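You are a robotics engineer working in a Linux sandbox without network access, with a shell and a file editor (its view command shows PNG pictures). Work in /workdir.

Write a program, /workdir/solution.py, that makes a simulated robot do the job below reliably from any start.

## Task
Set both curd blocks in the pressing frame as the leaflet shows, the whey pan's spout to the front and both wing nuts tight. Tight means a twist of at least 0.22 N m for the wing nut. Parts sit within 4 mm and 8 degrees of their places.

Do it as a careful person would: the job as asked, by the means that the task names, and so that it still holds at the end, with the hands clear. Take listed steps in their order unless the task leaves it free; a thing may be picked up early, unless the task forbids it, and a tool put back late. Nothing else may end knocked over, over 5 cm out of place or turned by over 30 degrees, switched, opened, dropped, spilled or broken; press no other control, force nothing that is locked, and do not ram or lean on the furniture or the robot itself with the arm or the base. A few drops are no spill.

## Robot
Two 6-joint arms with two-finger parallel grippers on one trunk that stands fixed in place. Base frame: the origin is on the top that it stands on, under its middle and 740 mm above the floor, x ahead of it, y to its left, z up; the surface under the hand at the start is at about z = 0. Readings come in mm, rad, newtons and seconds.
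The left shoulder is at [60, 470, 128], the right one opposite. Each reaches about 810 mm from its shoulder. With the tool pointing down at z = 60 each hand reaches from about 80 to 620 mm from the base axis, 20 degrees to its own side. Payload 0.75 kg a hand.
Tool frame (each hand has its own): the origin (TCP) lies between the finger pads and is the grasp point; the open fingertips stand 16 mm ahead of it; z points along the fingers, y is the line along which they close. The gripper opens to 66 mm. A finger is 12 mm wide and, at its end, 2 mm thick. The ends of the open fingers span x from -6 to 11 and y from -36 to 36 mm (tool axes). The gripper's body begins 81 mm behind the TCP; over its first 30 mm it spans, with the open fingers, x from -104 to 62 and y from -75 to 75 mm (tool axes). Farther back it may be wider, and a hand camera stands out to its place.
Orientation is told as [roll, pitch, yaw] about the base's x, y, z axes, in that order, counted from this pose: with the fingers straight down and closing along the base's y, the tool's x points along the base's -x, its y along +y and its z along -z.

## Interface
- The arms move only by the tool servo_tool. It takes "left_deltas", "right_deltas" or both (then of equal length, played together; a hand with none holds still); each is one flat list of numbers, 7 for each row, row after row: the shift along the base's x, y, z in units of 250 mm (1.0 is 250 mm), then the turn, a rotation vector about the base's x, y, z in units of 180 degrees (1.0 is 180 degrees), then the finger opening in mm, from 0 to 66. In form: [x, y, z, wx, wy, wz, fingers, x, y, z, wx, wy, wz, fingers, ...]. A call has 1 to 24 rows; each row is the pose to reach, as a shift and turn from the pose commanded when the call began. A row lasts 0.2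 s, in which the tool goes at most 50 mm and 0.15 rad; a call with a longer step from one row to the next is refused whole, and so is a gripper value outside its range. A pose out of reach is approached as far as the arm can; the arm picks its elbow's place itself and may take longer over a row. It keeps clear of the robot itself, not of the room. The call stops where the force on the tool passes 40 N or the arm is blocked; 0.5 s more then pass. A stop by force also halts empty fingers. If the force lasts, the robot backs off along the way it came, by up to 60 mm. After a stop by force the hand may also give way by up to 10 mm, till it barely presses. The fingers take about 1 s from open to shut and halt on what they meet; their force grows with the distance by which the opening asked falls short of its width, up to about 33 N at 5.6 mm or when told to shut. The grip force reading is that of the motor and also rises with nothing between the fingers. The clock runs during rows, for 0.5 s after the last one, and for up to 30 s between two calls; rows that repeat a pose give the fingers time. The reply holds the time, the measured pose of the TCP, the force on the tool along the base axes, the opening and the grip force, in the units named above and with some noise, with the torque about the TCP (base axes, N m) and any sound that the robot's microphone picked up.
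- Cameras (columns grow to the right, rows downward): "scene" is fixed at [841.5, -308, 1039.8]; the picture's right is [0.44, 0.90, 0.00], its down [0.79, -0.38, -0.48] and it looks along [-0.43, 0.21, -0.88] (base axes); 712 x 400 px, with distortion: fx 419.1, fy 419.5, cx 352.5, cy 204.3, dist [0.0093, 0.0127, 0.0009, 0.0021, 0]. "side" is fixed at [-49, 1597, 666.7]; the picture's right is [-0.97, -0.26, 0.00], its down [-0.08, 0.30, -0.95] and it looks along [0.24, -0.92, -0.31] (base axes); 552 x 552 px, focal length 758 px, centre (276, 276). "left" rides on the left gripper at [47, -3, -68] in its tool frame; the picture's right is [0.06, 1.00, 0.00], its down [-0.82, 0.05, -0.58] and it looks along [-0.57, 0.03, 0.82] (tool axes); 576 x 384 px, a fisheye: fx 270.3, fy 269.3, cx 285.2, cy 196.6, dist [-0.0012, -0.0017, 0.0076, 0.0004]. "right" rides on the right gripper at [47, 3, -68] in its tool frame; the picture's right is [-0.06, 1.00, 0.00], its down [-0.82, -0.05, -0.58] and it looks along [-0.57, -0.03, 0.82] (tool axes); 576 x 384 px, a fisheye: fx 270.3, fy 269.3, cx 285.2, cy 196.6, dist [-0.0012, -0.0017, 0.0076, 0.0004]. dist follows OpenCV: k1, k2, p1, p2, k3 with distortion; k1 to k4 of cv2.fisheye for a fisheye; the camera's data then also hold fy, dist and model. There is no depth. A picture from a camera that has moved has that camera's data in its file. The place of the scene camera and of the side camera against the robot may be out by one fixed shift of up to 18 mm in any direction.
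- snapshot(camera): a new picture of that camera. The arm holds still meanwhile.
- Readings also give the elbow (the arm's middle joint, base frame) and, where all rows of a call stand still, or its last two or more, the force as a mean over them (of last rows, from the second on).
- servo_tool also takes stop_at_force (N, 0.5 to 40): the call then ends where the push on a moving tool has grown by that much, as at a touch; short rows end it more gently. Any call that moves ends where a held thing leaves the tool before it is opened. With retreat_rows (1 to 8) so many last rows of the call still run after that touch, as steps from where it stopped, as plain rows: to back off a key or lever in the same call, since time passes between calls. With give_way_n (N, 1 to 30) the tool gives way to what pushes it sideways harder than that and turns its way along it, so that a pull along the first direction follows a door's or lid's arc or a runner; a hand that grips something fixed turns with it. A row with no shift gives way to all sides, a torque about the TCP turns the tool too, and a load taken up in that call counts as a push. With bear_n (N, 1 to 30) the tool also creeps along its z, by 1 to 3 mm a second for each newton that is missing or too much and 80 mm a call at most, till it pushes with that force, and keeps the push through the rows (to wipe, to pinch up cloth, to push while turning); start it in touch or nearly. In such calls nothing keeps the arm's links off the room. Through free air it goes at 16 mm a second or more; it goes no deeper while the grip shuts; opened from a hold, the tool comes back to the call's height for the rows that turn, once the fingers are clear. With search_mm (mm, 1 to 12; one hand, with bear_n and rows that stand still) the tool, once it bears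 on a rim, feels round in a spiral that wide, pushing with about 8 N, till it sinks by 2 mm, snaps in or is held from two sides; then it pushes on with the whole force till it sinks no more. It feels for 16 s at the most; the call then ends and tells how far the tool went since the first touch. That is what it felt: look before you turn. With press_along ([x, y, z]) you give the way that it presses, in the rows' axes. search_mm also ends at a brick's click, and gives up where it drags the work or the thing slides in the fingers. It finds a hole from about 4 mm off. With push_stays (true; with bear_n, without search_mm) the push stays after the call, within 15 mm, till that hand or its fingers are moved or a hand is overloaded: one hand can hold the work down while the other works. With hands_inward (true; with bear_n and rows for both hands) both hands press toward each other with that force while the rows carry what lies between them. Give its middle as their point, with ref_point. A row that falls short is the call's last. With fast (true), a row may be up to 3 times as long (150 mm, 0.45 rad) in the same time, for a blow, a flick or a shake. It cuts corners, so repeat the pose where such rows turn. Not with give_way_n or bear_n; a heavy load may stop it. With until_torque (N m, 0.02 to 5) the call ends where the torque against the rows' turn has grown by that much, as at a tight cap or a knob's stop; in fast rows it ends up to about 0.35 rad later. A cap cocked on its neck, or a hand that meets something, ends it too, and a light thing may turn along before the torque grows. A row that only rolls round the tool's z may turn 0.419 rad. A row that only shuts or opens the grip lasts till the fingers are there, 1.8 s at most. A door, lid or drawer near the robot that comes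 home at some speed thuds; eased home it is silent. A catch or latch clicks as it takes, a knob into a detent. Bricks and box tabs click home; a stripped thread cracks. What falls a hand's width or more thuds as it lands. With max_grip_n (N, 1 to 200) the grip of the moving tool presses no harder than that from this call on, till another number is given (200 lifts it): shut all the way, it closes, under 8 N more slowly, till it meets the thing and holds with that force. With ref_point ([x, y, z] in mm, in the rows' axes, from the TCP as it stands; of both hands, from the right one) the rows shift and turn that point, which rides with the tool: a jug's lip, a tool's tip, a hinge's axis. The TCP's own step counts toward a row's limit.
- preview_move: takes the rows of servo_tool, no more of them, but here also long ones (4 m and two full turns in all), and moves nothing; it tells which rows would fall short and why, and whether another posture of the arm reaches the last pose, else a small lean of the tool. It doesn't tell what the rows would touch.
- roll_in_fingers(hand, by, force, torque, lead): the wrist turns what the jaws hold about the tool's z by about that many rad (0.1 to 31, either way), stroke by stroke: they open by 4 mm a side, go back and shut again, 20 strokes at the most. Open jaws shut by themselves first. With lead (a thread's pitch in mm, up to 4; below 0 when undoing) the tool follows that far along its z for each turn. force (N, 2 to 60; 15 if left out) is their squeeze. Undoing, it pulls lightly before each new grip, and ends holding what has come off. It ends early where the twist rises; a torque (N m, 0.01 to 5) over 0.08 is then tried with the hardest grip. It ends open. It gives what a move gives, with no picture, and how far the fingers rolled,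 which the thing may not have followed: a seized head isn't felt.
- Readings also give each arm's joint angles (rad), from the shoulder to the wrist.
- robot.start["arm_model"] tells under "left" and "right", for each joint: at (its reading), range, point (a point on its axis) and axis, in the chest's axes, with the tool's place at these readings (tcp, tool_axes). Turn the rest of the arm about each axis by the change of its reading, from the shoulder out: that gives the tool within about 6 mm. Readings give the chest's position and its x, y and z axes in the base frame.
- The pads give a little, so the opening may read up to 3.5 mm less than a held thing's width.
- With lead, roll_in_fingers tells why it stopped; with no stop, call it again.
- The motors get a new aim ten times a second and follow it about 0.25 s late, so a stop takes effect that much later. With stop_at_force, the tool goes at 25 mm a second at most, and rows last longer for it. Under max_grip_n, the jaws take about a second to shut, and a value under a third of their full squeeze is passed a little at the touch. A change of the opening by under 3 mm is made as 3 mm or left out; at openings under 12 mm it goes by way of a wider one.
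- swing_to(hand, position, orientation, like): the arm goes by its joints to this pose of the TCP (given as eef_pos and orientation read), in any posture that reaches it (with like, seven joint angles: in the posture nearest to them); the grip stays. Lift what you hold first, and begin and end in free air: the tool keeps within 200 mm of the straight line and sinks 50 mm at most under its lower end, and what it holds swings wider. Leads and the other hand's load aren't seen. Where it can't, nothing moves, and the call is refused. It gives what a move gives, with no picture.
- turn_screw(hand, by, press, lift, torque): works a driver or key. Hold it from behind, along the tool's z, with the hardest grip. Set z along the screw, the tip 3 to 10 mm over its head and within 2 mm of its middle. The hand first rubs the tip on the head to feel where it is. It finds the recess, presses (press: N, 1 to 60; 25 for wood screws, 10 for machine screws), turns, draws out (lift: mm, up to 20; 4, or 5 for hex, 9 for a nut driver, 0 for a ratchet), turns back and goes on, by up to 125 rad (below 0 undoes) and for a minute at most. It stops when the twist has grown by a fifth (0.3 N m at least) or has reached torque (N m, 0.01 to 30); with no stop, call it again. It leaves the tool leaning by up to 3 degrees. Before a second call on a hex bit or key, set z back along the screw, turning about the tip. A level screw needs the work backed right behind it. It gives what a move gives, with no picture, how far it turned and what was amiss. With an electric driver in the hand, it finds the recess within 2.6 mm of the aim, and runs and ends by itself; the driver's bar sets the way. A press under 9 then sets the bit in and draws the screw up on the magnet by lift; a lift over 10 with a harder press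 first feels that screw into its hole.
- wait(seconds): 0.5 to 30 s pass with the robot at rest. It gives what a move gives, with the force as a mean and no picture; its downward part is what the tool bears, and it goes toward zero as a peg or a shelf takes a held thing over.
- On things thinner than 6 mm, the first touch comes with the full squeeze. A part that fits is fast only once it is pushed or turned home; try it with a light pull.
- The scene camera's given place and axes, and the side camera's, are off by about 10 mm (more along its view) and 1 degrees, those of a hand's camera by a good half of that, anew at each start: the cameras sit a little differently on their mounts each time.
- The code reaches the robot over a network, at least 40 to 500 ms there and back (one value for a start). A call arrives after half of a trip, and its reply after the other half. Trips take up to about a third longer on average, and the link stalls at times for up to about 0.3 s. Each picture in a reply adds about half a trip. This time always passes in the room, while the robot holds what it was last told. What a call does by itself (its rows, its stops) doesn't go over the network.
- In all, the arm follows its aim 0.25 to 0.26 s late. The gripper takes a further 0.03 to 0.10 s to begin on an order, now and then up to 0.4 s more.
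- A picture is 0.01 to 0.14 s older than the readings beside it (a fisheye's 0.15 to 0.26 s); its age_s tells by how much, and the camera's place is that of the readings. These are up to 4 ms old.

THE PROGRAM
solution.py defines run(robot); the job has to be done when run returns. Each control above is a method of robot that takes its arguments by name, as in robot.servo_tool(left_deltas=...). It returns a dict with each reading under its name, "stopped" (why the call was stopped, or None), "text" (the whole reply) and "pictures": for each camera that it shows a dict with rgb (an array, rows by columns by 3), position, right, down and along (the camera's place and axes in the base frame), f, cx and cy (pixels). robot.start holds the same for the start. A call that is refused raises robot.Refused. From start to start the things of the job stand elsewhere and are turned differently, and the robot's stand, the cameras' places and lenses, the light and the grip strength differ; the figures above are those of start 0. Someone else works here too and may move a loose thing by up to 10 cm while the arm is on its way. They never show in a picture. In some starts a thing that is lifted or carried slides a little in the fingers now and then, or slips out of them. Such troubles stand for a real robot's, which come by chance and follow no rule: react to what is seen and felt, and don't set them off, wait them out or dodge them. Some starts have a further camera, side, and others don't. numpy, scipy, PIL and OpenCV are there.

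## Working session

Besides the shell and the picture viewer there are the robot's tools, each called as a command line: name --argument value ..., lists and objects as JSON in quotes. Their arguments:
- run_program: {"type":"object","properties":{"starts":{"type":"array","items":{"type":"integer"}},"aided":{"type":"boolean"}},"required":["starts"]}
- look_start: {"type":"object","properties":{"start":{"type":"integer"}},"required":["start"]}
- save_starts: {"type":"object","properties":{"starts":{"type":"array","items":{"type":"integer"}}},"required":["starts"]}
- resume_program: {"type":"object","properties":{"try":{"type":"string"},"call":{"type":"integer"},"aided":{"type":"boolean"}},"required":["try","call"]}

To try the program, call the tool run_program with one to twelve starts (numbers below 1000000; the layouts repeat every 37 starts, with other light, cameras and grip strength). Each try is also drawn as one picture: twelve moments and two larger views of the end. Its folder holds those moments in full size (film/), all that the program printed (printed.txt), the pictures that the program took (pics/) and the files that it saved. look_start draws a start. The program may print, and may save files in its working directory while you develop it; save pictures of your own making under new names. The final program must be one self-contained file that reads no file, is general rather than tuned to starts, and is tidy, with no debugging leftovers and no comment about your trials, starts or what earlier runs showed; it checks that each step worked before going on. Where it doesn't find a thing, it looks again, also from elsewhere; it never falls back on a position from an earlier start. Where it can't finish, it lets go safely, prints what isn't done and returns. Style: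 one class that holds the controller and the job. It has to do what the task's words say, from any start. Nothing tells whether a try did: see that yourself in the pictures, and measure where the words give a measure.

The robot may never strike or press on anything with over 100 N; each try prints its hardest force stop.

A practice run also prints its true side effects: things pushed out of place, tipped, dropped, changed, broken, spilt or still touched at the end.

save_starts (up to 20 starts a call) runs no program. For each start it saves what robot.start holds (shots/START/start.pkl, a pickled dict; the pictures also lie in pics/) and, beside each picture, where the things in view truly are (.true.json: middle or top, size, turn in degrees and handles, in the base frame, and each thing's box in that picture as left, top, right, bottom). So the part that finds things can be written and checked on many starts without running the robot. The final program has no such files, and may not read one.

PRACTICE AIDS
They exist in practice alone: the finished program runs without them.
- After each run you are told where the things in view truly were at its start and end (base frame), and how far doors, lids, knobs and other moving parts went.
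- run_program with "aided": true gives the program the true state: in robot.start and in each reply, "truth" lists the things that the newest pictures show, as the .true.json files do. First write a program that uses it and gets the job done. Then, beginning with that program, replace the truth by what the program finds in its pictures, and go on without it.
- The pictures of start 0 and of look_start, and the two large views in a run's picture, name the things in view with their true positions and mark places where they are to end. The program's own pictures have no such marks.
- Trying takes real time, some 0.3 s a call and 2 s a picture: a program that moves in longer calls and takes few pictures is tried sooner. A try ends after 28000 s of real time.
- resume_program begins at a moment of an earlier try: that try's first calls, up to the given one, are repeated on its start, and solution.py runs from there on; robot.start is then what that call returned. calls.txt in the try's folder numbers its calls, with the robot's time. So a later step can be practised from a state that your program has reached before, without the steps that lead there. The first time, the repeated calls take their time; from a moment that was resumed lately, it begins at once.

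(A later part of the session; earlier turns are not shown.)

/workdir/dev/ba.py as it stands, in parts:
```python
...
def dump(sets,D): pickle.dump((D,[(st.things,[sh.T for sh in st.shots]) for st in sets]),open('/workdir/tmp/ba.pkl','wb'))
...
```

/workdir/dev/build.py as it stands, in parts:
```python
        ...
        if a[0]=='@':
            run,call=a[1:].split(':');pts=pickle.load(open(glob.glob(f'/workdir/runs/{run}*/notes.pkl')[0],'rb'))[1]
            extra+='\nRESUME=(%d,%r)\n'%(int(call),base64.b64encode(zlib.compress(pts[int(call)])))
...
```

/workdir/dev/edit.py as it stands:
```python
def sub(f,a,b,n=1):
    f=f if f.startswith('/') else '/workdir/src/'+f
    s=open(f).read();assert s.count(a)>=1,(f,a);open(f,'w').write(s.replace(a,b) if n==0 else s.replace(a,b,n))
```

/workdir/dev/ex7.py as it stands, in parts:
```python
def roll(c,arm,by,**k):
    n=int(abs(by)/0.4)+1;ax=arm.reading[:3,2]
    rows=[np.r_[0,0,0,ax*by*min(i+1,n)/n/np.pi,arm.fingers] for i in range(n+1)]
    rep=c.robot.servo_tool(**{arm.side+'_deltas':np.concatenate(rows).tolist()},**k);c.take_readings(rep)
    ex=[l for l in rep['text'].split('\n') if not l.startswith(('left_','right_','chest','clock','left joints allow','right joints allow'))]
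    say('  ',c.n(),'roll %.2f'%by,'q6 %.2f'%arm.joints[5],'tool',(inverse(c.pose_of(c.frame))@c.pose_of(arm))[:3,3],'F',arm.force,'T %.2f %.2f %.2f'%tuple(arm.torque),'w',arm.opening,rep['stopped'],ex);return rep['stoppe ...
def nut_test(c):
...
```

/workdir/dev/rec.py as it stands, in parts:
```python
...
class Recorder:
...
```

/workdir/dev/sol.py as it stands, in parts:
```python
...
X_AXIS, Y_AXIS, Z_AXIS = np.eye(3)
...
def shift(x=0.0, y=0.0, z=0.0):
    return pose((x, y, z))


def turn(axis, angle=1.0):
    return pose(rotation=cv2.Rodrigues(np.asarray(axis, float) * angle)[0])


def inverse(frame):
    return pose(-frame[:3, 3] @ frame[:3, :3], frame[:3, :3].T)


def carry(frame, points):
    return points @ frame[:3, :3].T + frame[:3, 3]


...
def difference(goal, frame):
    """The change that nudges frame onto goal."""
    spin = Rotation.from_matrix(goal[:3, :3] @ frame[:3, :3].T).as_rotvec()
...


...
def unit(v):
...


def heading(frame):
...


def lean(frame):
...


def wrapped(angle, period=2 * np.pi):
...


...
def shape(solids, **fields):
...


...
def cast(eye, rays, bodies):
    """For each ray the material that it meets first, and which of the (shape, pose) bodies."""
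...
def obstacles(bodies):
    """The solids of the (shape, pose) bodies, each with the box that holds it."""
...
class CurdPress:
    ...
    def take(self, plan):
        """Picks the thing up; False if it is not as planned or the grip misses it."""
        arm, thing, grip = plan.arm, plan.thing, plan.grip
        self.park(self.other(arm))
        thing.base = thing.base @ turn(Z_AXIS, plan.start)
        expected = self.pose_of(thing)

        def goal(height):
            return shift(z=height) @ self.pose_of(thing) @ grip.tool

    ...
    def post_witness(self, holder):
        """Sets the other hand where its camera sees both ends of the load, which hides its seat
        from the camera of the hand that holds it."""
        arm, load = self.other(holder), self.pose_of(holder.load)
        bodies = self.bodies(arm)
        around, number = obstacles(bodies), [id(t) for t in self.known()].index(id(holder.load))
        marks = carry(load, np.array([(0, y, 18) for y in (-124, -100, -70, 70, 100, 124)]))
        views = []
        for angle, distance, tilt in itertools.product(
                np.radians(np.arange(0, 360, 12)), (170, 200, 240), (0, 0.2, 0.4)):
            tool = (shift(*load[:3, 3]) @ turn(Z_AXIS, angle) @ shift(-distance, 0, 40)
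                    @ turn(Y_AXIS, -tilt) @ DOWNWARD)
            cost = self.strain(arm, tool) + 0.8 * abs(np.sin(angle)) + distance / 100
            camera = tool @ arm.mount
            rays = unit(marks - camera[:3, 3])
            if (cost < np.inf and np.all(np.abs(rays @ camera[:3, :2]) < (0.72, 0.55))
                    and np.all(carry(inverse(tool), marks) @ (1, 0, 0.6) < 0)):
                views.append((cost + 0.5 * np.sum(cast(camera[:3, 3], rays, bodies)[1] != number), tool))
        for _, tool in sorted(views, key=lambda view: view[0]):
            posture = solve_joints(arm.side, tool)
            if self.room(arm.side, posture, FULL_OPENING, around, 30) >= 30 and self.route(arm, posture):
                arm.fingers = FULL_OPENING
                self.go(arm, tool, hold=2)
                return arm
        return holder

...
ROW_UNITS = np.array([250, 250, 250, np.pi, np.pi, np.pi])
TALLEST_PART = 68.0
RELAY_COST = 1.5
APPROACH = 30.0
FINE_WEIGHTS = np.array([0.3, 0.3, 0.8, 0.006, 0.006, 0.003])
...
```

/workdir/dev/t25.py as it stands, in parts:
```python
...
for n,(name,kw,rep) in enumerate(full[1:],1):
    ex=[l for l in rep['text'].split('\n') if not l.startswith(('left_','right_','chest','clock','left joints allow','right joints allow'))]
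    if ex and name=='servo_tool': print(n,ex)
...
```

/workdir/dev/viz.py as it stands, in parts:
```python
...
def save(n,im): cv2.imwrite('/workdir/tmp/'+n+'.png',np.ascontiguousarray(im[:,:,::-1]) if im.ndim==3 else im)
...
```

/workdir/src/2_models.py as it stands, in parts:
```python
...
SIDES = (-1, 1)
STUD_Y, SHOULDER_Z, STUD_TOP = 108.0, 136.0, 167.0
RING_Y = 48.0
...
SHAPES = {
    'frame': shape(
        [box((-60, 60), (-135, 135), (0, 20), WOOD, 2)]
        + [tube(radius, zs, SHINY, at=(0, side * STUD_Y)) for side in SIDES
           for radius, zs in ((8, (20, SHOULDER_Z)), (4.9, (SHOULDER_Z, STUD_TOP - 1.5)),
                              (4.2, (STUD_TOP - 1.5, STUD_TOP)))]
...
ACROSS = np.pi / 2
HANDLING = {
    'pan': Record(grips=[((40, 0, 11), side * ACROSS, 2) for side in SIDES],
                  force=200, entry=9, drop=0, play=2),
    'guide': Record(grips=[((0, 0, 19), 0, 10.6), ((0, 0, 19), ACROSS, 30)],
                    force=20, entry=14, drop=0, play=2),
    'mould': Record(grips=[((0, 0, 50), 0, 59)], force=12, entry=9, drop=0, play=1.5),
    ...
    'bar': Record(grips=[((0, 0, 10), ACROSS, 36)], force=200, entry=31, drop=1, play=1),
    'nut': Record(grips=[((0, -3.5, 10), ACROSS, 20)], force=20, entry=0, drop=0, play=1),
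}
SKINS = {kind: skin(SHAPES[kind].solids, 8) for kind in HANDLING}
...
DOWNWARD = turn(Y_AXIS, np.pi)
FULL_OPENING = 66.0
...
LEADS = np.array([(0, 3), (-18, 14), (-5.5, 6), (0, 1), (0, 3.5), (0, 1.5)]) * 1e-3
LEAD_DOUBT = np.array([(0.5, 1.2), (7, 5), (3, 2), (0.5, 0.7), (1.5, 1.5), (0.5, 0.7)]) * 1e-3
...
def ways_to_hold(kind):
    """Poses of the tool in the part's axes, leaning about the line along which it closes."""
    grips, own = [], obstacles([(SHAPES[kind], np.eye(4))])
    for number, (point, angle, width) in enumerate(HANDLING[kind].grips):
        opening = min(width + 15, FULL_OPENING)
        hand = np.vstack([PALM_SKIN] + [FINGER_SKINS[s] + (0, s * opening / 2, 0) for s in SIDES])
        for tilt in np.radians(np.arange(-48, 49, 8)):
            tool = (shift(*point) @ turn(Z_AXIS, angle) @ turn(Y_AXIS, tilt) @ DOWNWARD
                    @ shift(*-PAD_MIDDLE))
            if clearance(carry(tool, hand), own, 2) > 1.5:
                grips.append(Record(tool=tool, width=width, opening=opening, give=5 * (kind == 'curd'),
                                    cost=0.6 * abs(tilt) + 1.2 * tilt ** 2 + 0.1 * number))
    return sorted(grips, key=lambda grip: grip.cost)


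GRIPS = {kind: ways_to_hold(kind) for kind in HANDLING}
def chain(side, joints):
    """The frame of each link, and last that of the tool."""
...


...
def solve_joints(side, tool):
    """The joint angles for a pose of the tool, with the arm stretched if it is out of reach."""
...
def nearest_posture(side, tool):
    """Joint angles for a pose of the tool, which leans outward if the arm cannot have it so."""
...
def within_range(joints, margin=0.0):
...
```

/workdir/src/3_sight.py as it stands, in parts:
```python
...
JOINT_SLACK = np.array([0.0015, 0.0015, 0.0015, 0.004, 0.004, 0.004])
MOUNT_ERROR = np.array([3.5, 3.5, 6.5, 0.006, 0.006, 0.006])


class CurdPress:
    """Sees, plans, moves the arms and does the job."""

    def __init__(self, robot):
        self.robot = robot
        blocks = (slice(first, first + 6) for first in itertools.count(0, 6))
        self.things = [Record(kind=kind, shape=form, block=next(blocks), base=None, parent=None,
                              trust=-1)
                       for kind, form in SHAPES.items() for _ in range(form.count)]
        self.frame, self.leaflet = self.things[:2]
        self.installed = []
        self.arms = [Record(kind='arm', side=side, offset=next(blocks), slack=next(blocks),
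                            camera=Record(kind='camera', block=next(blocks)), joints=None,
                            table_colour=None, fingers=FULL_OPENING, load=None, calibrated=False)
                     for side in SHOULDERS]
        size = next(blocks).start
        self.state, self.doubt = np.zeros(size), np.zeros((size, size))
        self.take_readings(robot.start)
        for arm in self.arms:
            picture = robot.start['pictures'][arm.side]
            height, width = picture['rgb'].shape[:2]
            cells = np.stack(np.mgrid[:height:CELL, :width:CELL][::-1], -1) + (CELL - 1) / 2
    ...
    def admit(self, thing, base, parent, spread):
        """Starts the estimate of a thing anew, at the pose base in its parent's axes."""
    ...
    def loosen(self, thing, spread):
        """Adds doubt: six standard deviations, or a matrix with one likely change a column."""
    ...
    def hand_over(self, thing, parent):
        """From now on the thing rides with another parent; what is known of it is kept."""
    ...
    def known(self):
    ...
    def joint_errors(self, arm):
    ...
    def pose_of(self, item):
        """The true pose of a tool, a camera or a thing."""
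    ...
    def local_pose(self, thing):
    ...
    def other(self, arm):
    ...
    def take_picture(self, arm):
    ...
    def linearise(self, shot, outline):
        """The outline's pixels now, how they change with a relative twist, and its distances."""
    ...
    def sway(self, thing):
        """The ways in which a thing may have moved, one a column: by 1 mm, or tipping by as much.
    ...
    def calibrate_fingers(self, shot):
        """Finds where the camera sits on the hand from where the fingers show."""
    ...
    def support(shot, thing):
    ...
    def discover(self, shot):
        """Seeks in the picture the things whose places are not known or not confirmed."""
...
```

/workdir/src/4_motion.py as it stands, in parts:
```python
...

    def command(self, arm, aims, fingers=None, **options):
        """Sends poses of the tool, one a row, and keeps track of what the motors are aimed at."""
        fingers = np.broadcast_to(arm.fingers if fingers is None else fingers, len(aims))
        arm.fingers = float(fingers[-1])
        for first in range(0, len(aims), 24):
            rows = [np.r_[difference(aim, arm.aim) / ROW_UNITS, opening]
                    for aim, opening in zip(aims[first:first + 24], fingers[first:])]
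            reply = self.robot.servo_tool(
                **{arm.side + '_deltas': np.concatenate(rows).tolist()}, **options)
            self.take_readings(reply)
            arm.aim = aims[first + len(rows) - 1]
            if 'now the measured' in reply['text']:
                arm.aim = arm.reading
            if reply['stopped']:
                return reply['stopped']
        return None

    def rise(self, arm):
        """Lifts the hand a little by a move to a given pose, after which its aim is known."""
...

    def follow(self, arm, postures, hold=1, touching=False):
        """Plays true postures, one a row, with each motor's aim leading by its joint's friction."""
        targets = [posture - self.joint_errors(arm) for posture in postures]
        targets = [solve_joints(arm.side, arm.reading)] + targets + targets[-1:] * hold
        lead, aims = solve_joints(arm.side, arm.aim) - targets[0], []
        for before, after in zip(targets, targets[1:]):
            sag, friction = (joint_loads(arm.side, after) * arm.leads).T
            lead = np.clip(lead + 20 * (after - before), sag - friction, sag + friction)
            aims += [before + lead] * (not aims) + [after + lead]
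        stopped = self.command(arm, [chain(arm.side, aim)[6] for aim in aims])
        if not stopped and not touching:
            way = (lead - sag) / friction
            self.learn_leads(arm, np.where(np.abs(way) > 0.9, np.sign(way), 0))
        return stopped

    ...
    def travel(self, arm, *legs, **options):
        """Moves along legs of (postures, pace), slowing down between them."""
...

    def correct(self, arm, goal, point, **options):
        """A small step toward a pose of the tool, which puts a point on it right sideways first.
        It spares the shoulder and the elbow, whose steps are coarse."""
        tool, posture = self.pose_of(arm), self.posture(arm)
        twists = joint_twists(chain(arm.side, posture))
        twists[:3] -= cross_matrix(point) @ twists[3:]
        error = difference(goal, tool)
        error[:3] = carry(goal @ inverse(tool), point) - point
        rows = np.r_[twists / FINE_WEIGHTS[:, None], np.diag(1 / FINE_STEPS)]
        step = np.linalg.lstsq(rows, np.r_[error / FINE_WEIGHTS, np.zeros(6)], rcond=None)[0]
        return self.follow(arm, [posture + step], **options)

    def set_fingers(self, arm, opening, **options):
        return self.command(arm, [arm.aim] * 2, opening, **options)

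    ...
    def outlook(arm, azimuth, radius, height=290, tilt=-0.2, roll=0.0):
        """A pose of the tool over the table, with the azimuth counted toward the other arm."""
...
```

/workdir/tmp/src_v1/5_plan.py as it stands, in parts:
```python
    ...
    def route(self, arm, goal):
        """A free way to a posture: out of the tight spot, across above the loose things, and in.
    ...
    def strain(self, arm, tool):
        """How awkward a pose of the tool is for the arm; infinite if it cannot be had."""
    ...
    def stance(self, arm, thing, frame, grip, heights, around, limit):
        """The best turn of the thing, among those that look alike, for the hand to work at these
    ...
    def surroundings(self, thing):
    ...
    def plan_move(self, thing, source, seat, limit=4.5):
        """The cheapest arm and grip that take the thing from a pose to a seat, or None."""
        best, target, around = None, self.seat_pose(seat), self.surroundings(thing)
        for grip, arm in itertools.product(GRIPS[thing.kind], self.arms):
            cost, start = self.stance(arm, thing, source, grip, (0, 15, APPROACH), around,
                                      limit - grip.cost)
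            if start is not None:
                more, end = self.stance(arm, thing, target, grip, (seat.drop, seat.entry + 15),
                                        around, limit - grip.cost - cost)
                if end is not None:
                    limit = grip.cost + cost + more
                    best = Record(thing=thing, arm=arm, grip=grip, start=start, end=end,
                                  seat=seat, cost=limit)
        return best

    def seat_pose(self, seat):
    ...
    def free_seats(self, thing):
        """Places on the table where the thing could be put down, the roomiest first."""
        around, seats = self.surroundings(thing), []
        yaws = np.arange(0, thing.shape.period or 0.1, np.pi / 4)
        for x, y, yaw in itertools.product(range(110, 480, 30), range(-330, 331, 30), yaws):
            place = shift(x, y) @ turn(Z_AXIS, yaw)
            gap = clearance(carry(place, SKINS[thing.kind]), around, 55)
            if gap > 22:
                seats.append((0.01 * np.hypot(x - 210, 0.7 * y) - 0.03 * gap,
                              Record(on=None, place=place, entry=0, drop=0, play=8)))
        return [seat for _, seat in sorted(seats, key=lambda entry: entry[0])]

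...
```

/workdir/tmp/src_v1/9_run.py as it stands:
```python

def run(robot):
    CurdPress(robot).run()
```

```bash
cd /workdir/dev; python - <<'EOF'
from edit import sub
s=open('/workdir/src/4_motion.py').read()
a=s.index('    def correct');b=s.index('    def set_fingers')
s=s[:a]+'''    def roll(self, arm, angle, opening, step=0.39, **options):
        """Sets the fingers, then turns the last joint alone to this angle, by step a row."""
        change = angle - solve_joints(arm.side, arm.aim)[5]
        count = int(abs(change) / step) + 1
        aims = [arm.aim @ turn(Z_AXIS, change * k / count) for k in range(count + 1)]
        size = min(int(3.1 / step), 24)
        for first in range(0, count + 1, size):
            if self.command(arm, aims[first:first + size], opening, **options):
                return True
        return False

'''+s[b:]
s=s.replace("""    def command(self, arm, aims, fingers=None, **options):
        \"\"\"Sends poses of the tool, one a row, and keeps track of what the motors are aimed at.\"\"\"
        fingers = np.broadcast_to(arm.fingers if fingers is None else fingers, len(aims))
        arm.fingers = float(fingers[-1])
        for first in range(0, len(aims), 24):
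            rows = [np.r_[difference(aim, arm.aim) / ROW_UNITS, opening]
                    for aim, opening in zip(aims[first:first + 24], fingers[first:])]
""","""    def command(self, arm, aims, opening, **options):
        \"\"\"Sends poses of the tool, one a row, and keeps track of what the motors are aimed at.
        Gives the reason if the move was stopped.\"\"\"
        arm.fingers = opening
        for first in range(0, len(aims), 24):
            rows = [np.r_[difference(aim, arm.aim) / ROW_UNITS, opening]
                    for aim in aims[first:first + 24]]
""")
s=s.replace("""            if reply['stopped']:
                return""","""            if arm.load and opening == 0 and arm.opening < arm.least_width:
                raise Slipped
            if reply['stopped']:
                return""")
s=s.replace("hold=1, touching=False):","hold=1, touching=False, **options):").replace("[chain(arm.side, aim)[6] for aim in aims])","[chain(arm.side, aim)[6] for aim in aims], arm.fingers, **options)")
open('/workdir/src/4_motion.py','w').write(s)
s=open('/workdir/src/8_job.py').read()
open('/workdir/src/9_run.py','w').write('''

def run(robot):
    CurdPress(robot).run()
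''')
sub('3_sight.py',"MOUNT_ERROR = np.array([3.5, 3.5, 6.5, 0.006, 0.006, 0.006])\n","""MOUNT_ERROR = np.array([3.5, 3.5, 6.5, 0.006, 0.006, 0.006])
ROW_UNITS = np.array([250, 250, 250, np.pi, np.pi, np.pi])

# Where a hand looks round from: azimuth and radius from its shoulder, and roll.
OUTLOOKS = ((0.45, 330, 0), (-0.2, 300, 0), (0.5, 170, 0), (1.3, 280, 0), (0.9, 360, 0),
            (1.9, 170, 0), (0.65, 400, 0.6), (0.1, 400, -0.5), (-0.6, 190, 0), (1.1, 170, -0.5))
TALLEST_PART = 68.0
APPROACH = 30.0
RELAY_COST = 1.5

# A nut is turned by its wings, with the fingers half open like a fork. They turn freely by
# FORK_PLAY from square across the wings, and the wrist turns up to STROKE_END either way.
FORK_OPENING, FORK_PLAY, STROKE_END = 28.0, 0.75, 2.3
FORK = shift(z=24) @ turn(Z_AXIS, ACROSS) @ DOWNWARD
PITCH = 1.5


class Slipped(Exception):
    \"\"\"The held thing has left the fingers.\"\"\"


class Stuck(Exception):
    \"\"\"The job cannot go on.\"\"\"
""")
sub('2_models.py',"grips=[((0, -3.5, 10), ACROSS, 20)], force=20, entry=0, drop=0, play=1","grips=[((0, -0.5, 10), ACROSS, 20)], force=25, entry=3, drop=-1.5, play=1")
sub('2_models.py',"108.0, 136.0, 167.0","108.0, 136.5, 167.0")
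sub('2_models.py',"give=5 * (kind == 'curd'),","tilt=abs(tilt),\n                                    give=5 * (kind == 'curd'),")
EOF
cat > ../src/6_skills.py <<'EOF'

    # ------------------------------------------------------------ taking and putting

    def go(self, arm, tool, **options):
        """Moves to a pose by a free way; False if there is none."""
        legs = self.route(arm, nearest_posture(arm.side, tool))
        return bool(legs) and not self.travel(arm, *zip(legs, PACES), **options)

    def park(self, arm):
        rest = self.outlook(arm, 0, 200, tilt=0)
        if np.linalg.norm(difference(rest, self.pose_of(arm))[:3]) > 40:
            self.go(arm, rest)

    def approach(self, arm, goal, check):
        """Moves to the pose that goal() gives, with a halt for check() before the way down."""
        planned = nearest_posture(arm.side, goal())
        legs = self.route(arm, planned)
        if not legs or self.travel(arm, *zip(legs[:2], PACES), hold=2) or not check():
            return False
        down = np.reshape(legs[2], (-1, 6)) + nearest_posture(arm.side, goal()) - planned
        return not self.travel(arm, (down, PACES[2]), hold=2)

    def lift(self, arm, height):
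        posture = nearest_posture(arm.side, shift(z=height) @ self.pose_of(arm))
        self.glide(arm, chain(arm.side, posture)[6], 8, hold=2)

    def settle(self, arm, goal, sideways, upright, tries, eye=None, **options):
        """Brings the tool to the pose that goal() gives, with a look from eye's camera before
        each correction. Tells whether it has come within these bounds."""
        for attempt in range(tries + 1):
            if eye:
                self.look(eye, arm.load)
            error = difference(goal(), self.pose_of(arm))
            spin, reach = error[3:], np.zeros((1, 3))
            if arm.load:
                base = SKINS[arm.load.kind] * (1, 1, 0)
                reach = carry(self.pose_of(arm.load), base) - self.pose_of(arm)[:3, 3]
            miss = error[:3] + np.cross(spin, reach)
            if (np.hypot(miss[:, 0], miss[:, 1]).max() < sideways
                    and np.abs(miss[:, 2]).max() < upright and np.linalg.norm(spin) < 0.03):
                return True
            if attempt == tries or self.glide(arm, goal(), 6, hold=2, **options):
                return False

    def take(self, plan):
        """Picks the thing up; False if it is not as planned or the grip misses it."""
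        arm, thing, grip = plan.arm, plan.thing, plan.grip
        self.park(self.other(arm))
        thing.base = thing.base @ turn(Z_AXIS, plan.start)
        expected = self.pose_of(thing)

        def goal(height=APPROACH):
            return shift(z=height) @ self.pose_of(thing) @ grip.tool

        def as_planned(near=False):
            self.loosen(thing, (2, 2, 0, 0, 0, 0.04 * bool(thing.shape.period)))
            shot = self.look(arm)
            outline = shot.seen.get(id(thing))
            if self.support(shot, thing) < 0.55 and (near or outline and outline.share > 0.5):
                thing.trust = 0
            self.discover(shot)
            moved = difference(self.pose_of(thing), expected)
            room = self.room(arm.side, solve_joints(arm.side, goal(0)), grip.opening,
                             self.surroundings(thing), 1, floor=-11)
            arm.fingers = grip.opening
            return (thing.trust > 0 and room > -1 and np.linalg.norm(moved[:3]) < 14
                    and np.linalg.norm(moved[3:]) < 0.25)

        if not (self.approach(arm, goal, as_planned) and as_planned(near=True)):
            return False
        self.settle(arm, goal, 2, 6, 2)
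        if not self.glide(arm, goal(1), 8, hold=2):
            self.settle(arm, lambda: goal(0), 1.2, 1.5, 3)
            self.set_fingers(arm, 0, max_grip_n=HANDLING[thing.kind].force)
        if not max(grip.width - 5 - grip.give, 0.5 * grip.width) < arm.opening < grip.width + 3:
            self.set_fingers(arm, grip.opening)
            self.lift(arm, APPROACH)
            return False
        self.hand_over(thing, arm)
        arm.load, arm.least_width = thing, 0.5 * arm.opening
        self.burden(arm, HANDLING[thing.kind].sag)
        self.loosen(thing, self.sway(thing))
        self.lift(arm, APPROACH)
        self.look(arm, thing)
        return True

    @staticmethod
    def burden(arm, sag):
        """Allows for a load that makes the shoulder sag by so much more, or less."""
        arm.leads[1:3] += sag * np.array([(-1, 0.4), (-0.4, 0.1)])
        arm.lead_doubt[1:3] += np.eye(2) * (0.25 * sag) ** 2

    def unload(self, arm, opening):
        thing, arm.load = arm.load, None
        self.burden(arm, -HANDLING[thing.kind].sag)
        self.set_fingers(arm, opening)

    def off_seat(self, thing, seat):
        """How far the thing is from its seat: sideways, and upward at its highest end."""
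        frame = inverse(self.seat_pose(seat)) @ self.pose_of(thing)
        base = carry(frame, SKINS[thing.kind] * (1, 1, 0))
        return np.hypot(frame[0, 3], frame[1, 3]), base[:, 2].max()

    def target(self, seat, share):
        """The seat, shifted by up to a share of its play toward its true place in the frame."""
        frame, target = self.pose_of(self.frame), self.seat_pose(seat)
        if seat.on is None or seat.on is self.frame:
            return target
        x, y, _ = carry(inverse(frame), target[:3, 3])
        way = frame[:3, :2] @ (-x, -wrapped(y, RING_Y))
        return shift(*unit(way) * min(np.linalg.norm(way), share * seat.play)) @ target

    def post_witness(self, holder):
        """Sets the other hand where its camera sees both ends of the load, which hides its seat
        from the camera of the hand that holds it. Gives the arm that is to look."""
        arm, load = self.other(holder), self.pose_of(holder.load)
        bodies, number = self.bodies(arm), [id(t) for t in self.known()].index(id(holder.load))
        marks = carry(load, np.array([(0, y, 18) for y in (-124, -100, -70, 70, 100, 124)]))
        views, around = [], obstacles(bodies)
        for angle, distance, tilt in itertools.product(
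                np.radians(np.arange(0, 360, 12)), (170, 200, 240), (0, 0.2, 0.4)):
            tool = (shift(*load[:3, 3]) @ turn(Z_AXIS, angle) @ shift(-distance, 0, 40)
                    @ turn(Y_AXIS, -tilt) @ DOWNWARD)
            cost = self.strain(arm, tool) + 0.8 * abs(np.sin(angle)) + distance / 100
            camera = tool @ arm.mount
            rays = unit(marks - camera[:3, 3])
            if (cost < np.inf and np.all(np.abs(rays @ camera[:3, :2]) < (0.72, 0.55))
                    and np.all(carry(inverse(tool), marks) @ (1, 0, 0.6) < 0)):
                hidden = np.sum(cast(camera[:3, 3], rays, bodies)[1] != number)
                views.append((cost + 0.5 * hidden, tool))
        arm.fingers = FULL_OPENING
        for _, tool in sorted(views, key=lambda view: view[0]):
            room = self.room(arm.side, solve_joints(arm.side, tool), FULL_OPENING, around, 30)
            if room >= 30 and self.go(arm, tool, hold=2):
                return arm
        return holder

    def put(self, plan):
        """Carries the held thing to its seat and lowers it into it; False if it does not go in."""
        arm, thing, seat = plan.arm, plan.thing, plan.seat

        def goal(height=seat.entry + 15, share=0.25):
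            return (shift(z=height) @ self.target(seat, share) @ turn(Z_AXIS, plan.end)
                    @ inverse(self.local_pose(thing)))

        def still_fits():
            self.loosen(thing, 0.5 * self.sway(thing))
            self.look(arm, thing)
            return within_range(solve_joints(arm.side, goal(seat.entry)) - self.joint_errors(arm))

        if not self.approach(arm, goal, still_fits):
            return False
        eye = self.post_witness(arm) if thing.kind == 'bar' and seat.on else arm
        self.look(eye, thing)
        inside = max(seat.entry - 6, seat.drop)
        for _ in range(5):
            self.glide(arm, goal(seat.entry + 4.5), 6, hold=2)
            self.settle(arm, lambda: goal(seat.entry + 4), 0.45 * seat.play + 0.1, 2.5, 6, eye)
            for _ in range(2):
                self.glide(arm, goal(inside), 4, hold=2, touching=True)
                self.look(eye, thing)
                if self.off_seat(thing, seat)[1] < max(seat.entry - 2.5, seat.drop + 2.8):
                    self.settle(arm, lambda: goal(seat.drop, 0.6), 1.2, 1.5, 3, touching=True)
                    return True
        return False

    def release(self, plan):
        """Lets go over the seat, draws back and looks; True if the thing rests in the seat."""
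        arm, thing, seat = plan.arm, plan.thing, plan.seat
        self.unload(arm, plan.grip.opening)
        parent = seat.on and self.frame
        rest = inverse(self.pose_of(parent)) @ self.pose_of(thing)
        level = (inverse(self.pose_of(parent)) @ self.seat_pose(seat))[2, 3]
        yaw = wrapped(heading(rest), thing.shape.period) if thing.shape.period else 0
        self.admit(thing, shift(*rest[:2, 3], level) @ turn(Z_AXIS, yaw), parent,
                   (1.5, 1.5, 0.4, 0.003, 0.003, 0.02 * bool(thing.shape.period)))
        for height in (APPROACH + 10, 35):
            self.lift(arm, height)
            shot = self.look(arm, thing)
            sideways, upward = self.off_seat(thing, seat)
            if self.support(shot, thing) > 0.4 and sideways < seat.play + 2.5 and upward < 4:
                return True
        return False

    def put_aside(self, plan):
        """Puts the held thing down on a free place on the table."""
        arm, thing = plan.arm, plan.thing
        grip = Record(tool=inverse(self.local_pose(thing)), opening=plan.grip.opening)
        around = self.surroundings(thing)
        for seat in self.free_seats(thing):
            end = self.stance(arm, thing, seat.place, grip, (0, 15), around, 4)[1]
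            aside = Record(thing=thing, arm=arm, grip=grip, seat=seat, end=end)
            if end is not None and self.put(aside):
                return self.release(aside)
        raise Stuck(f'there is no place to put the {thing.kind} down')
EOF
cat > ../src/7_nuts.py <<'EOF'

    # ------------------------------------------------------------ the wing nuts

    def catch_thread(self, plan):
        """Turns the held nut onto its stud; True if it then withstands a light pull."""
        arm, nut, seat = plan.arm, plan.thing, plan.seat

        def screw(angle, drop, **options):
            rest, grip = self.pose_of(nut), inverse(self.local_pose(nut))
            top = self.seat_pose(seat) @ turn(Z_AXIS, heading(inverse(self.seat_pose(seat)) @ rest))
            path = [nearest_posture(arm.side, shift(z=drop) @ top @ turn(Z_AXIS, -part * angle) @ grip)
                    for part in np.linspace(0, 1, 25)]
            return self.travel(arm, (path, 8), hold=2, touching=True, **options)

        start = arm.joints[5]
        if screw(STROKE_END - start, seat.drop - 0.5, until_torque=0.15):
            screw(start - arm.joints[5] - 0.3, 0)
            return False
        self.glide(arm, shift(z=4.5) @ self.pose_of(arm), 3, hold=2, touching=True)
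        self.loosen(nut, self.sway(nut))
        self.look(arm, nut)
        caught = self.off_seat(nut, seat)[1] < 1.5
        if caught:
            screw(0, -1)
        return caught

    def tighten(self, arm, nut):
        """Runs the nut down its stud, half a turn a stroke."""
        def goal(height=APPROACH):
            stud = self.pose_of(self.frame) @ shift(0, np.sign(nut.base[1, 3]) * STUD_Y)
            rest = self.local_pose(nut)
            tool = stud @ shift(z=rest[2, 3] + height) @ turn(Z_AXIS, heading(rest)) @ FORK
            joints = nearest_posture(arm.side, tool)
            joints[5] = wrapped(joints[5] + STROKE_END - np.pi / 2, np.pi) - STROKE_END + np.pi / 2
            return chain(arm.side, joints)[6]

        arm.fingers = FULL_OPENING
        self.go(arm, goal())
        for _ in range(24):
            start = solve_joints(arm.side, goal(0))[5] - self.joint_errors(arm)[5]
            self.roll(arm, start, FULL_OPENING)
            self.settle(arm, lambda: goal(0), 1.5, 1.5, 3)
            gap = self.local_pose(nut)[2, 3] - SHOULDER_Z - 18
            tight = self.roll(arm, STROKE_END, FORK_OPENING, 0.39 if gap > 2 else 0.08, until_torque=0.12)
            if tight:
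                return self.probe(arm, nut)
            self.set_fingers(arm, FULL_OPENING)
            turned = max(arm.joints[5] - start - FORK_PLAY, 0)
            rest = self.local_pose(nut) @ turn(Z_AXIS, -turned) @ shift(z=-PITCH * turned / 2 / np.pi)
            self.admit(nut, rest, self.frame, (0.3, 0.3, 0.4, 0.003, 0.003, 0.15))
            self.look(arm)
EOF
cat > ../src/8_job.py <<'EOF'

    # ------------------------------------------------------------ the job

    def look_around(self, arm, tool):
        arm.fingers = FULL_OPENING
        if self.go(arm, tool, hold=2):
            if not arm.calibrated:
                arm.calibrated = self.calibrate_fingers(self.take_picture(arm))
            self.discover(self.look(arm))

    def search(self, things, everywhere=False):
        """Looks for those of the things that are missing: near where they were, then all round."""
        views = [(arm, self.outlook(arm, azimuth, radius, roll=roll))
                 for outlooks in (OUTLOOKS[:5], OUTLOOKS[5:]) for arm in self.arms[::-1]
                 for azimuth, radius, roll in outlooks]
        for thing in things:
            if thing.trust == 0:
                views.sort(key=lambda view: np.linalg.norm(
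                    carry(view[1], np.array([-90, 0, 270])) - self.pose_of(thing)[:3, 3]))
        for number, (arm, tool) in enumerate(views):
            if everywhere and number < 10 or any(thing.trust < 1 for thing in things):
                self.park(self.other(arm))
                self.look_around(arm, tool)
        missing = [thing.kind for thing in things if thing.trust < 1]
        if missing:
            raise Stuck('not found: ' + ', '.join(missing))

    def survey(self):
        """Calibrates the hands and finds all things."""
        for arm in self.arms:
            self.rise(arm)
            self.travel(arm, ([solve_joints(arm.side, self.outlook(arm, 0, 200, tilt=0))], PACES[1]))
        self.search(self.things, everywhere=True)
        frame = self.frame
        frame.base = frame.base @ turn(Z_AXIS, np.pi * round(heading(frame.base) / np.pi))

    def lose(self, thing):
        """Notes that the thing is no longer where it was believed to be."""
        x, y, _ = self.pose_of(thing)[:3, 3]
        self.admit(thing, shift(x, y), None, (1, 1, 0.1, 0, 0, 0))
        thing.trust = 0

    def move(self, plan):
        """Takes the thing to the plan's seat; True if it rests there."""
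        arm, thing = plan.arm, plan.thing
        if not self.take(plan):
            return False
        threaded = thing.kind == 'nut' and plan.seat.on
        for _ in range(3 if threaded else 1):
            if threaded:
                tool = self.seat_pose(plan.seat) @ inverse(self.local_pose(thing))
                plan.end = solve_joints(arm.side, tool)[5] + STROKE_END
            if self.put(plan) and (not threaded or self.catch_thread(plan)):
                return self.release(plan)
        self.put_aside(plan)
        return False

    def install(self, kind, on, place):
        """Gets a part of this kind into its seat, a place in the axes of the thing it rests on."""
        handling = HANDLING[kind]
        seat = Record(on=on, place=place, entry=handling.entry, drop=handling.drop,
                      play=handling.play, tilt=0 if kind == 'nut' else 1)
        loose = [thing for thing in self.things
                 if thing.kind == kind and not any(thing is done for done in self.installed)]
        for _ in range(8):
            self.search(loose)
            plan = self.plan(loose, seat)
            if plan is None:
                raise Stuck(f'the {kind} cannot be reached')
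            try:
                if self.move(plan) and plan.seat is seat:
                    self.installed.append(plan.thing)
                    plan.thing.arm = plan.arm
                    return plan.thing
            except Slipped:
                self.lose(plan.thing)
                self.unload(plan.arm, FULL_OPENING)
                self.discover(self.look(plan.arm))
        raise Stuck(f'the {kind} does not go into its seat')

    def assemble(self):
        pan = self.install('pan', self.frame, shift(z=20))
        guide = self.install('guide', pan, shift(z=4))
        moulds = [self.install('mould', guide, shift(y=y)) for y in (RING_Y, -RING_Y)]
        for mould in moulds:
            self.install('curd', mould, shift(z=4))
        followers = [self.install('follower', mould, shift(z=50)) for mould in moulds]
        springs = [self.install('spring', follower, shift(z=12)) for follower in followers]
        for spring in springs:
            self.install('pad', spring, shift(z=32))
        self.install('bar', self.frame, shift(z=SHOULDER_Z))
        for side in SIDES:
            nut = self.install('nut', self.frame, shift(0, side * STUD_Y, STUD_TOP - 3))
            self.tighten(nut.arm, nut)

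    def run(self):
        try:
            self.survey()
            self.assemble()
        except (Stuck, self.robot.Refused) as trouble:
            print('Not done:', trouble)
        for arm in self.arms:
            self.park(arm)
EOF
python - <<'EOF'
from edit import sub
sub('3_sight.py',"TALLEST_PART = 68.0\n","TALLEST_PART = 68.0\nPACES = (12, 36, 14)\n")
sub('5_plan.py',"        for grip, arm in itertools.product(GRIPS[thing.kind], self.arms):\n","        grips = [grip for grip in GRIPS[thing.kind] if grip.tilt <= seat.tilt]\n        for grip, arm in itertools.product(grips, self.arms):\n")
sub('5_plan.py',"drop=0, play=8)","drop=0, play=8, tilt=1)")
s=open('/workdir/src/2_models.py').read()
a=s.index("HANDLING = {");b=s.index("SKINS = ")
s=s[:a]+'''HANDLING = {kind: Record(grips=grips, force=force, sag=sag, entry=entry, drop=drop, play=play)
            for kind, grips, force, sag, entry, drop, play in (
    ('pan', [((40, 0, 11), side * ACROSS, 2) for side in SIDES], 200, 0.010, 9, 0, 2),
    ('guide', [((0, 0, 19), 0, 10.6), ((0, 0, 19), ACROSS, 30)], 20, 0.001, 14, 0, 2),
    ('mould', [((0, 0, 50), 0, 59)], 12, 0.001, 9, 0, 1.5),
    ('curd', [((0, 0, 42), 0, 49)], 4, 0.003, 62, 31, 2.5),
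    ('follower', [((0, 0, 29), 0, 19)], 15, 0.001, 16, 1.5, 2),
    ('spring', [((0, 0, 28), 0, 28)], 12, 0.001, 24, 2, 1.5),
    ('pad', [((0, 0, 13), 0, 34)], 12, 0.001, 8, 1, 1),
    ('bar', [((0, 0, 10), ACROSS, 36)], 200, 0.004, 30.5, 1, 1),
    ('nut', [((0, -0.5, 10), ACROSS, 20)], 25, 0.001, 3, -1.5, 1))}
'''+s[b:]
open('/workdir/src/2_models.py','w').write(s)
EOF
cat > ex5.py <<'EOF'
import time as _time
np.set_printoptions(precision=1,suppress=True,linewidth=200)
LINES=[]
def say(*a): LINES.append(' '.join(str(x) for x in a))
def both(*a): say(*a);print(*a)
class Dev(CurdPress):
    k=0;first=0;cur=None
    def n(s): return s.first+len(s.robot.log)-1
    def survey(s):
        if not s.first: super().survey()
    def look(s,arm,watched=None):
        shot=super().look(arm,watched);s.mark(shot,watched);return shot
    def mark(s,shot,watched):
        s.robot.notes[s.n()]=dict(state=s.state.copy(),poses=[(t.kind,s.pose_of(t)) for t in s.known()],cam=s.pose_of(shot.arm.camera),tool=s.pose_of(shot.arm),
            out=[(o.item.kind,o.support,s.linearise(shot,o)[0].astype(np.float32),o.found.astype(np.float32),o.normals.astype(np.float32),o.score.astype(np.float32)) for o in shot.seen.values()])
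        txt='';w=watched or (s.cur and s.cur.thing)
        if w:
            txt='%s sup %.2f'%(w.kind,s.support(shot,w))
            if s.cur and s.cur.thing is w:
                T=inverse(s.seat_pose(s.cur.seat))@s.pose_of(w);txt+=' rel %s lean %.1f yaw %.1f'%(T[:3,3],np.degrees(lean(T)),np.degrees(wrapped(heading(T),np.pi)))
                if s.cur.arm.load: d=difference(s.local_pose(w),inverse(s.cur.grip.tool));txt+=' inhand %s %s'%(-d[:3],-np.degrees(d[3:]))
        say('  ',s.n(),'look',shot.arm.side[0],txt,'|',' '.join('%s%.0f'%(o.item.kind[:2],o.support*100) for o in shot.seen.values()))
    def try_patch(s,shot,thing,spots):
        old=None if thing.base is None else s.pose_of(thing)[:3,3];r=super().try_patch(shot,thing,spots)
        if r and old is not None: (both if s.cur else say)(s.n(),'refound',thing.kind,old,'->',s.pose_of(thing)[:3,3],'lean %.0f'%np.degrees(lean(s.pose_of(thing))))
        return r
    def glide(s,arm,goal,pace=12,**k):
        r=super().glide(arm,goal,pace,**k);d=difference(s.pose_of(arm),goal)
        say('  ',s.n(),'glide err',d[:3],np.degrees(d[3:]),'F',arm.force,'w',arm.opening,r or '');return r
    def roll(s,arm,angle,opening,*a,**k):
        r=super().roll(arm,angle,opening,*a,**k)
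        say('  ',s.n(),'roll q6 %.3f'%arm.joints[5],a,'tool',(inverse(s.pose_of(s.frame))@s.pose_of(arm))[:3,3],'F',arm.force,'T %.2f %.2f %.2f'%tuple(arm.torque),'w',arm.opening,r);return r
    def take_readings(s,rep):
        super().take_readings(rep)
        ex=[l for l in rep.get('text','').split('\n') if not l.startswith(('left_','right_','chest','clock','left joints allow','right joints allow'))]
        if ex: (say if 'torque grew' in str(ex) else both)(s.n(),'TEXT',' / '.join(ex)[:330])
    def set_fingers(s,arm,opening,**k):
        r=super().set_fingers(arm,opening,**k);say('  ',s.n(),'fingers',opening,'->',arm.opening,'F',arm.force);return r
    def take(s,plan):
        s.cur=plan;say(s.n(),'TAKE',plan.thing.kind,plan.arm.side,'tilt %.0f cost %.1f'%(np.degrees(plan.grip.tilt),plan.cost),'relay' if plan.seat.on is None else '',s.pose_of(plan.thing)[:3,3])
        r=super().take(plan)
        if not r: both(s.n(),'take failed',plan.thing.kind)
        return r
    def put(s,plan):
        s.cur=plan;say(s.n(),'PUT',(plan.arm.leads[1:3]*1e3).ravel());r=super().put(plan)
        if not r: both(s.n(),'put failed',plan.thing.kind)
        return r
    def release(s,plan):
        r=super().release(plan)
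        if not r: both(s.n(),'not seated',plan.thing.kind)
        return r
    def catch_thread(s,plan):
        r=super().catch_thread(plan)
        if not r: both(s.n(),'not caught')
        return r
    def lose(s,thing): both(s.n(),'LOST',thing.kind,s.pose_of(thing)[:3,3]);super().lose(thing)
    def install(s,kind,*a,**k):
        s.k+=1
        if s.k<=len(s.installed): return s.installed[s.k-1]
        s.checkpoint(kind);return super().install(kind,*a,**k)
    def tighten(s,arm,nut):
        if getattr(nut,'tight',0): return
        s.checkpoint('tighten');r=super().tighten(arm,nut);nut.tight=1;return r
    def checkpoint(s,tag):
        d={k:v for k,v in s.__dict__.items() if k not in('robot','cur','k','first')};s.robot.points[s.n()]=pickle.dumps(d);say(s.n(),'CHECKPOINT',tag)
RESUME=None
def make(r):
    if RESUME is None: return Dev(r)
    import base64,zlib
    c=Dev.__new__(Dev);c.__dict__.update(pickle.loads(zlib.decompress(base64.b64decode(RESUME[1]))));c.robot=r;c.first=RESUME[0]
    for t in c.things: t.shape=SHAPES[t.kind]
    if 'upgrade' in globals(): upgrade(c)
    return c
def run(robot):
    r=Recorder(robot);r.notes={};r.points={};c=make(r);t0=_time.process_time()
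    try: c.run()
    except Exception: traceback.print_exc();say(traceback.format_exc())
    c.checkpoint('end');print('calls',c.n(),'cpu %.0f'%(_time.process_time()-t0))
    open('trace.txt','w').write('\n'.join(LINES));pickle.dump((r.notes,r.points),open('notes.pkl','wb'));r.save()
EOF
cat > up2.py <<'EOF'
def upgrade(c):
    for a in c.arms: a.leads=LEADS.copy();a.lead_doubt=LEAD_DOUBT[:,None]**2*np.eye(2);c.rise(a)
def probe(c,arm,nut):
    c.checkpoint('probe');out=[]
    for k in range(40):
        c.roll(arm,solve_joints(arm.side,arm.aim)[5]+.025,FORK_OPENING)
        if abs(arm.torque[2])>1.3: break
    c.roll(arm,arm.joints[5]-.3,FORK_OPENING);c.set_fingers(arm,66);c.look(arm,nut);c.lift(arm,40);c.look(arm,nut)
    raise Stuck('probe done')
Dev.probe=probe
EOF
python build.py rec ex5 up2 @016:489
```

```text
(no output)
```

resume_program --try "016_start0" --call 489

```text
start 0: the program ran to its end; ended at 1039 s after 161 calls; force stops 0; side effects: none; picture: runs/018_start0/film.png
truly, at the start (base frame, mm): whey pan middle [269.0, 236.0, 9.0], turned -96.0 degrees; mould guide middle [424.0, 214.0, 15.0], turned 63.0 degrees; baby mould middle [462.0, -181.0, 33.0], turned 122.0 degrees; curd block middle [348.0, -289.0, 23.0], turned -72.0 degrees; mould follower middle [678.0, -317.0, 18.0], turned -125.0 degrees; press spring middle [270.0, -559.0, 20.0], turned 52.0 degrees; spring pad middle [258.0, -12.0, 9.0], turned 103.0 degrees; baby mould middle [503.0, -342.0, 33.0], turned -9.0 degrees; curd block middle [425.0, -328.0, 23.0], turned -92.0 degrees; mould follower middle [150.0, -351.0, 18.0], turned 15.0 degrees; press spring middle [439.0, -410.0, 20.0], turned 47.0 degrees; spring pad middle [281.0, 426.0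, 9.0], turned -151.0 degrees; pressing bar middle [469.0, 384.0, 9.0], turned 2.0 degrees; wing nut middle [218.0, -244.0, 13.0], turned -81.0 degrees; wing nut middle [266.0, -344.0, 13.0], turned -109.0 degrees; leaflet middle [664.0, 49.0, 133.0], turned -95.0 degrees
truly, at the end (base frame, mm): whey pan middle [353.0, -40.0, 29.0], turned -90.0 degrees; mould guide middle [370.0, -41.0, 39.0], turned -91.0 degrees; baby mould middle [369.0, -88.0, 57.0], turned 153.0 degrees; mould follower middle [370.0, 5.0, 92.0], turned -81.0 degrees; press spring middle [370.0, 6.0, 106.0], turned 115.0 degrees; spring pad middle [371.0, 7.0, 127.0], turned 104.0 degrees; baby mould middle [371.0, 6.0, 57.0], turned 22.0 degrees; mould follower middle [368.0, -87.0, 92.0], turned -13.0 degrees; press spring middle [367.0, -87.0, 106.0], turned 97.0 degrees; spring pad middle [366.0, -86.0, 127.0], turned -14.0 degrees; pressing bar middle [370.0, -39.0, 146.0], turned 90.0 degrees; wing nut middle [218.0, -244.0, 13.0], turned -81.0 degrees; wing nut middle [370.0, -148.0, 167.0], turned -23.0 degrees
Not done: probe done
calls 650 cpu 12
```

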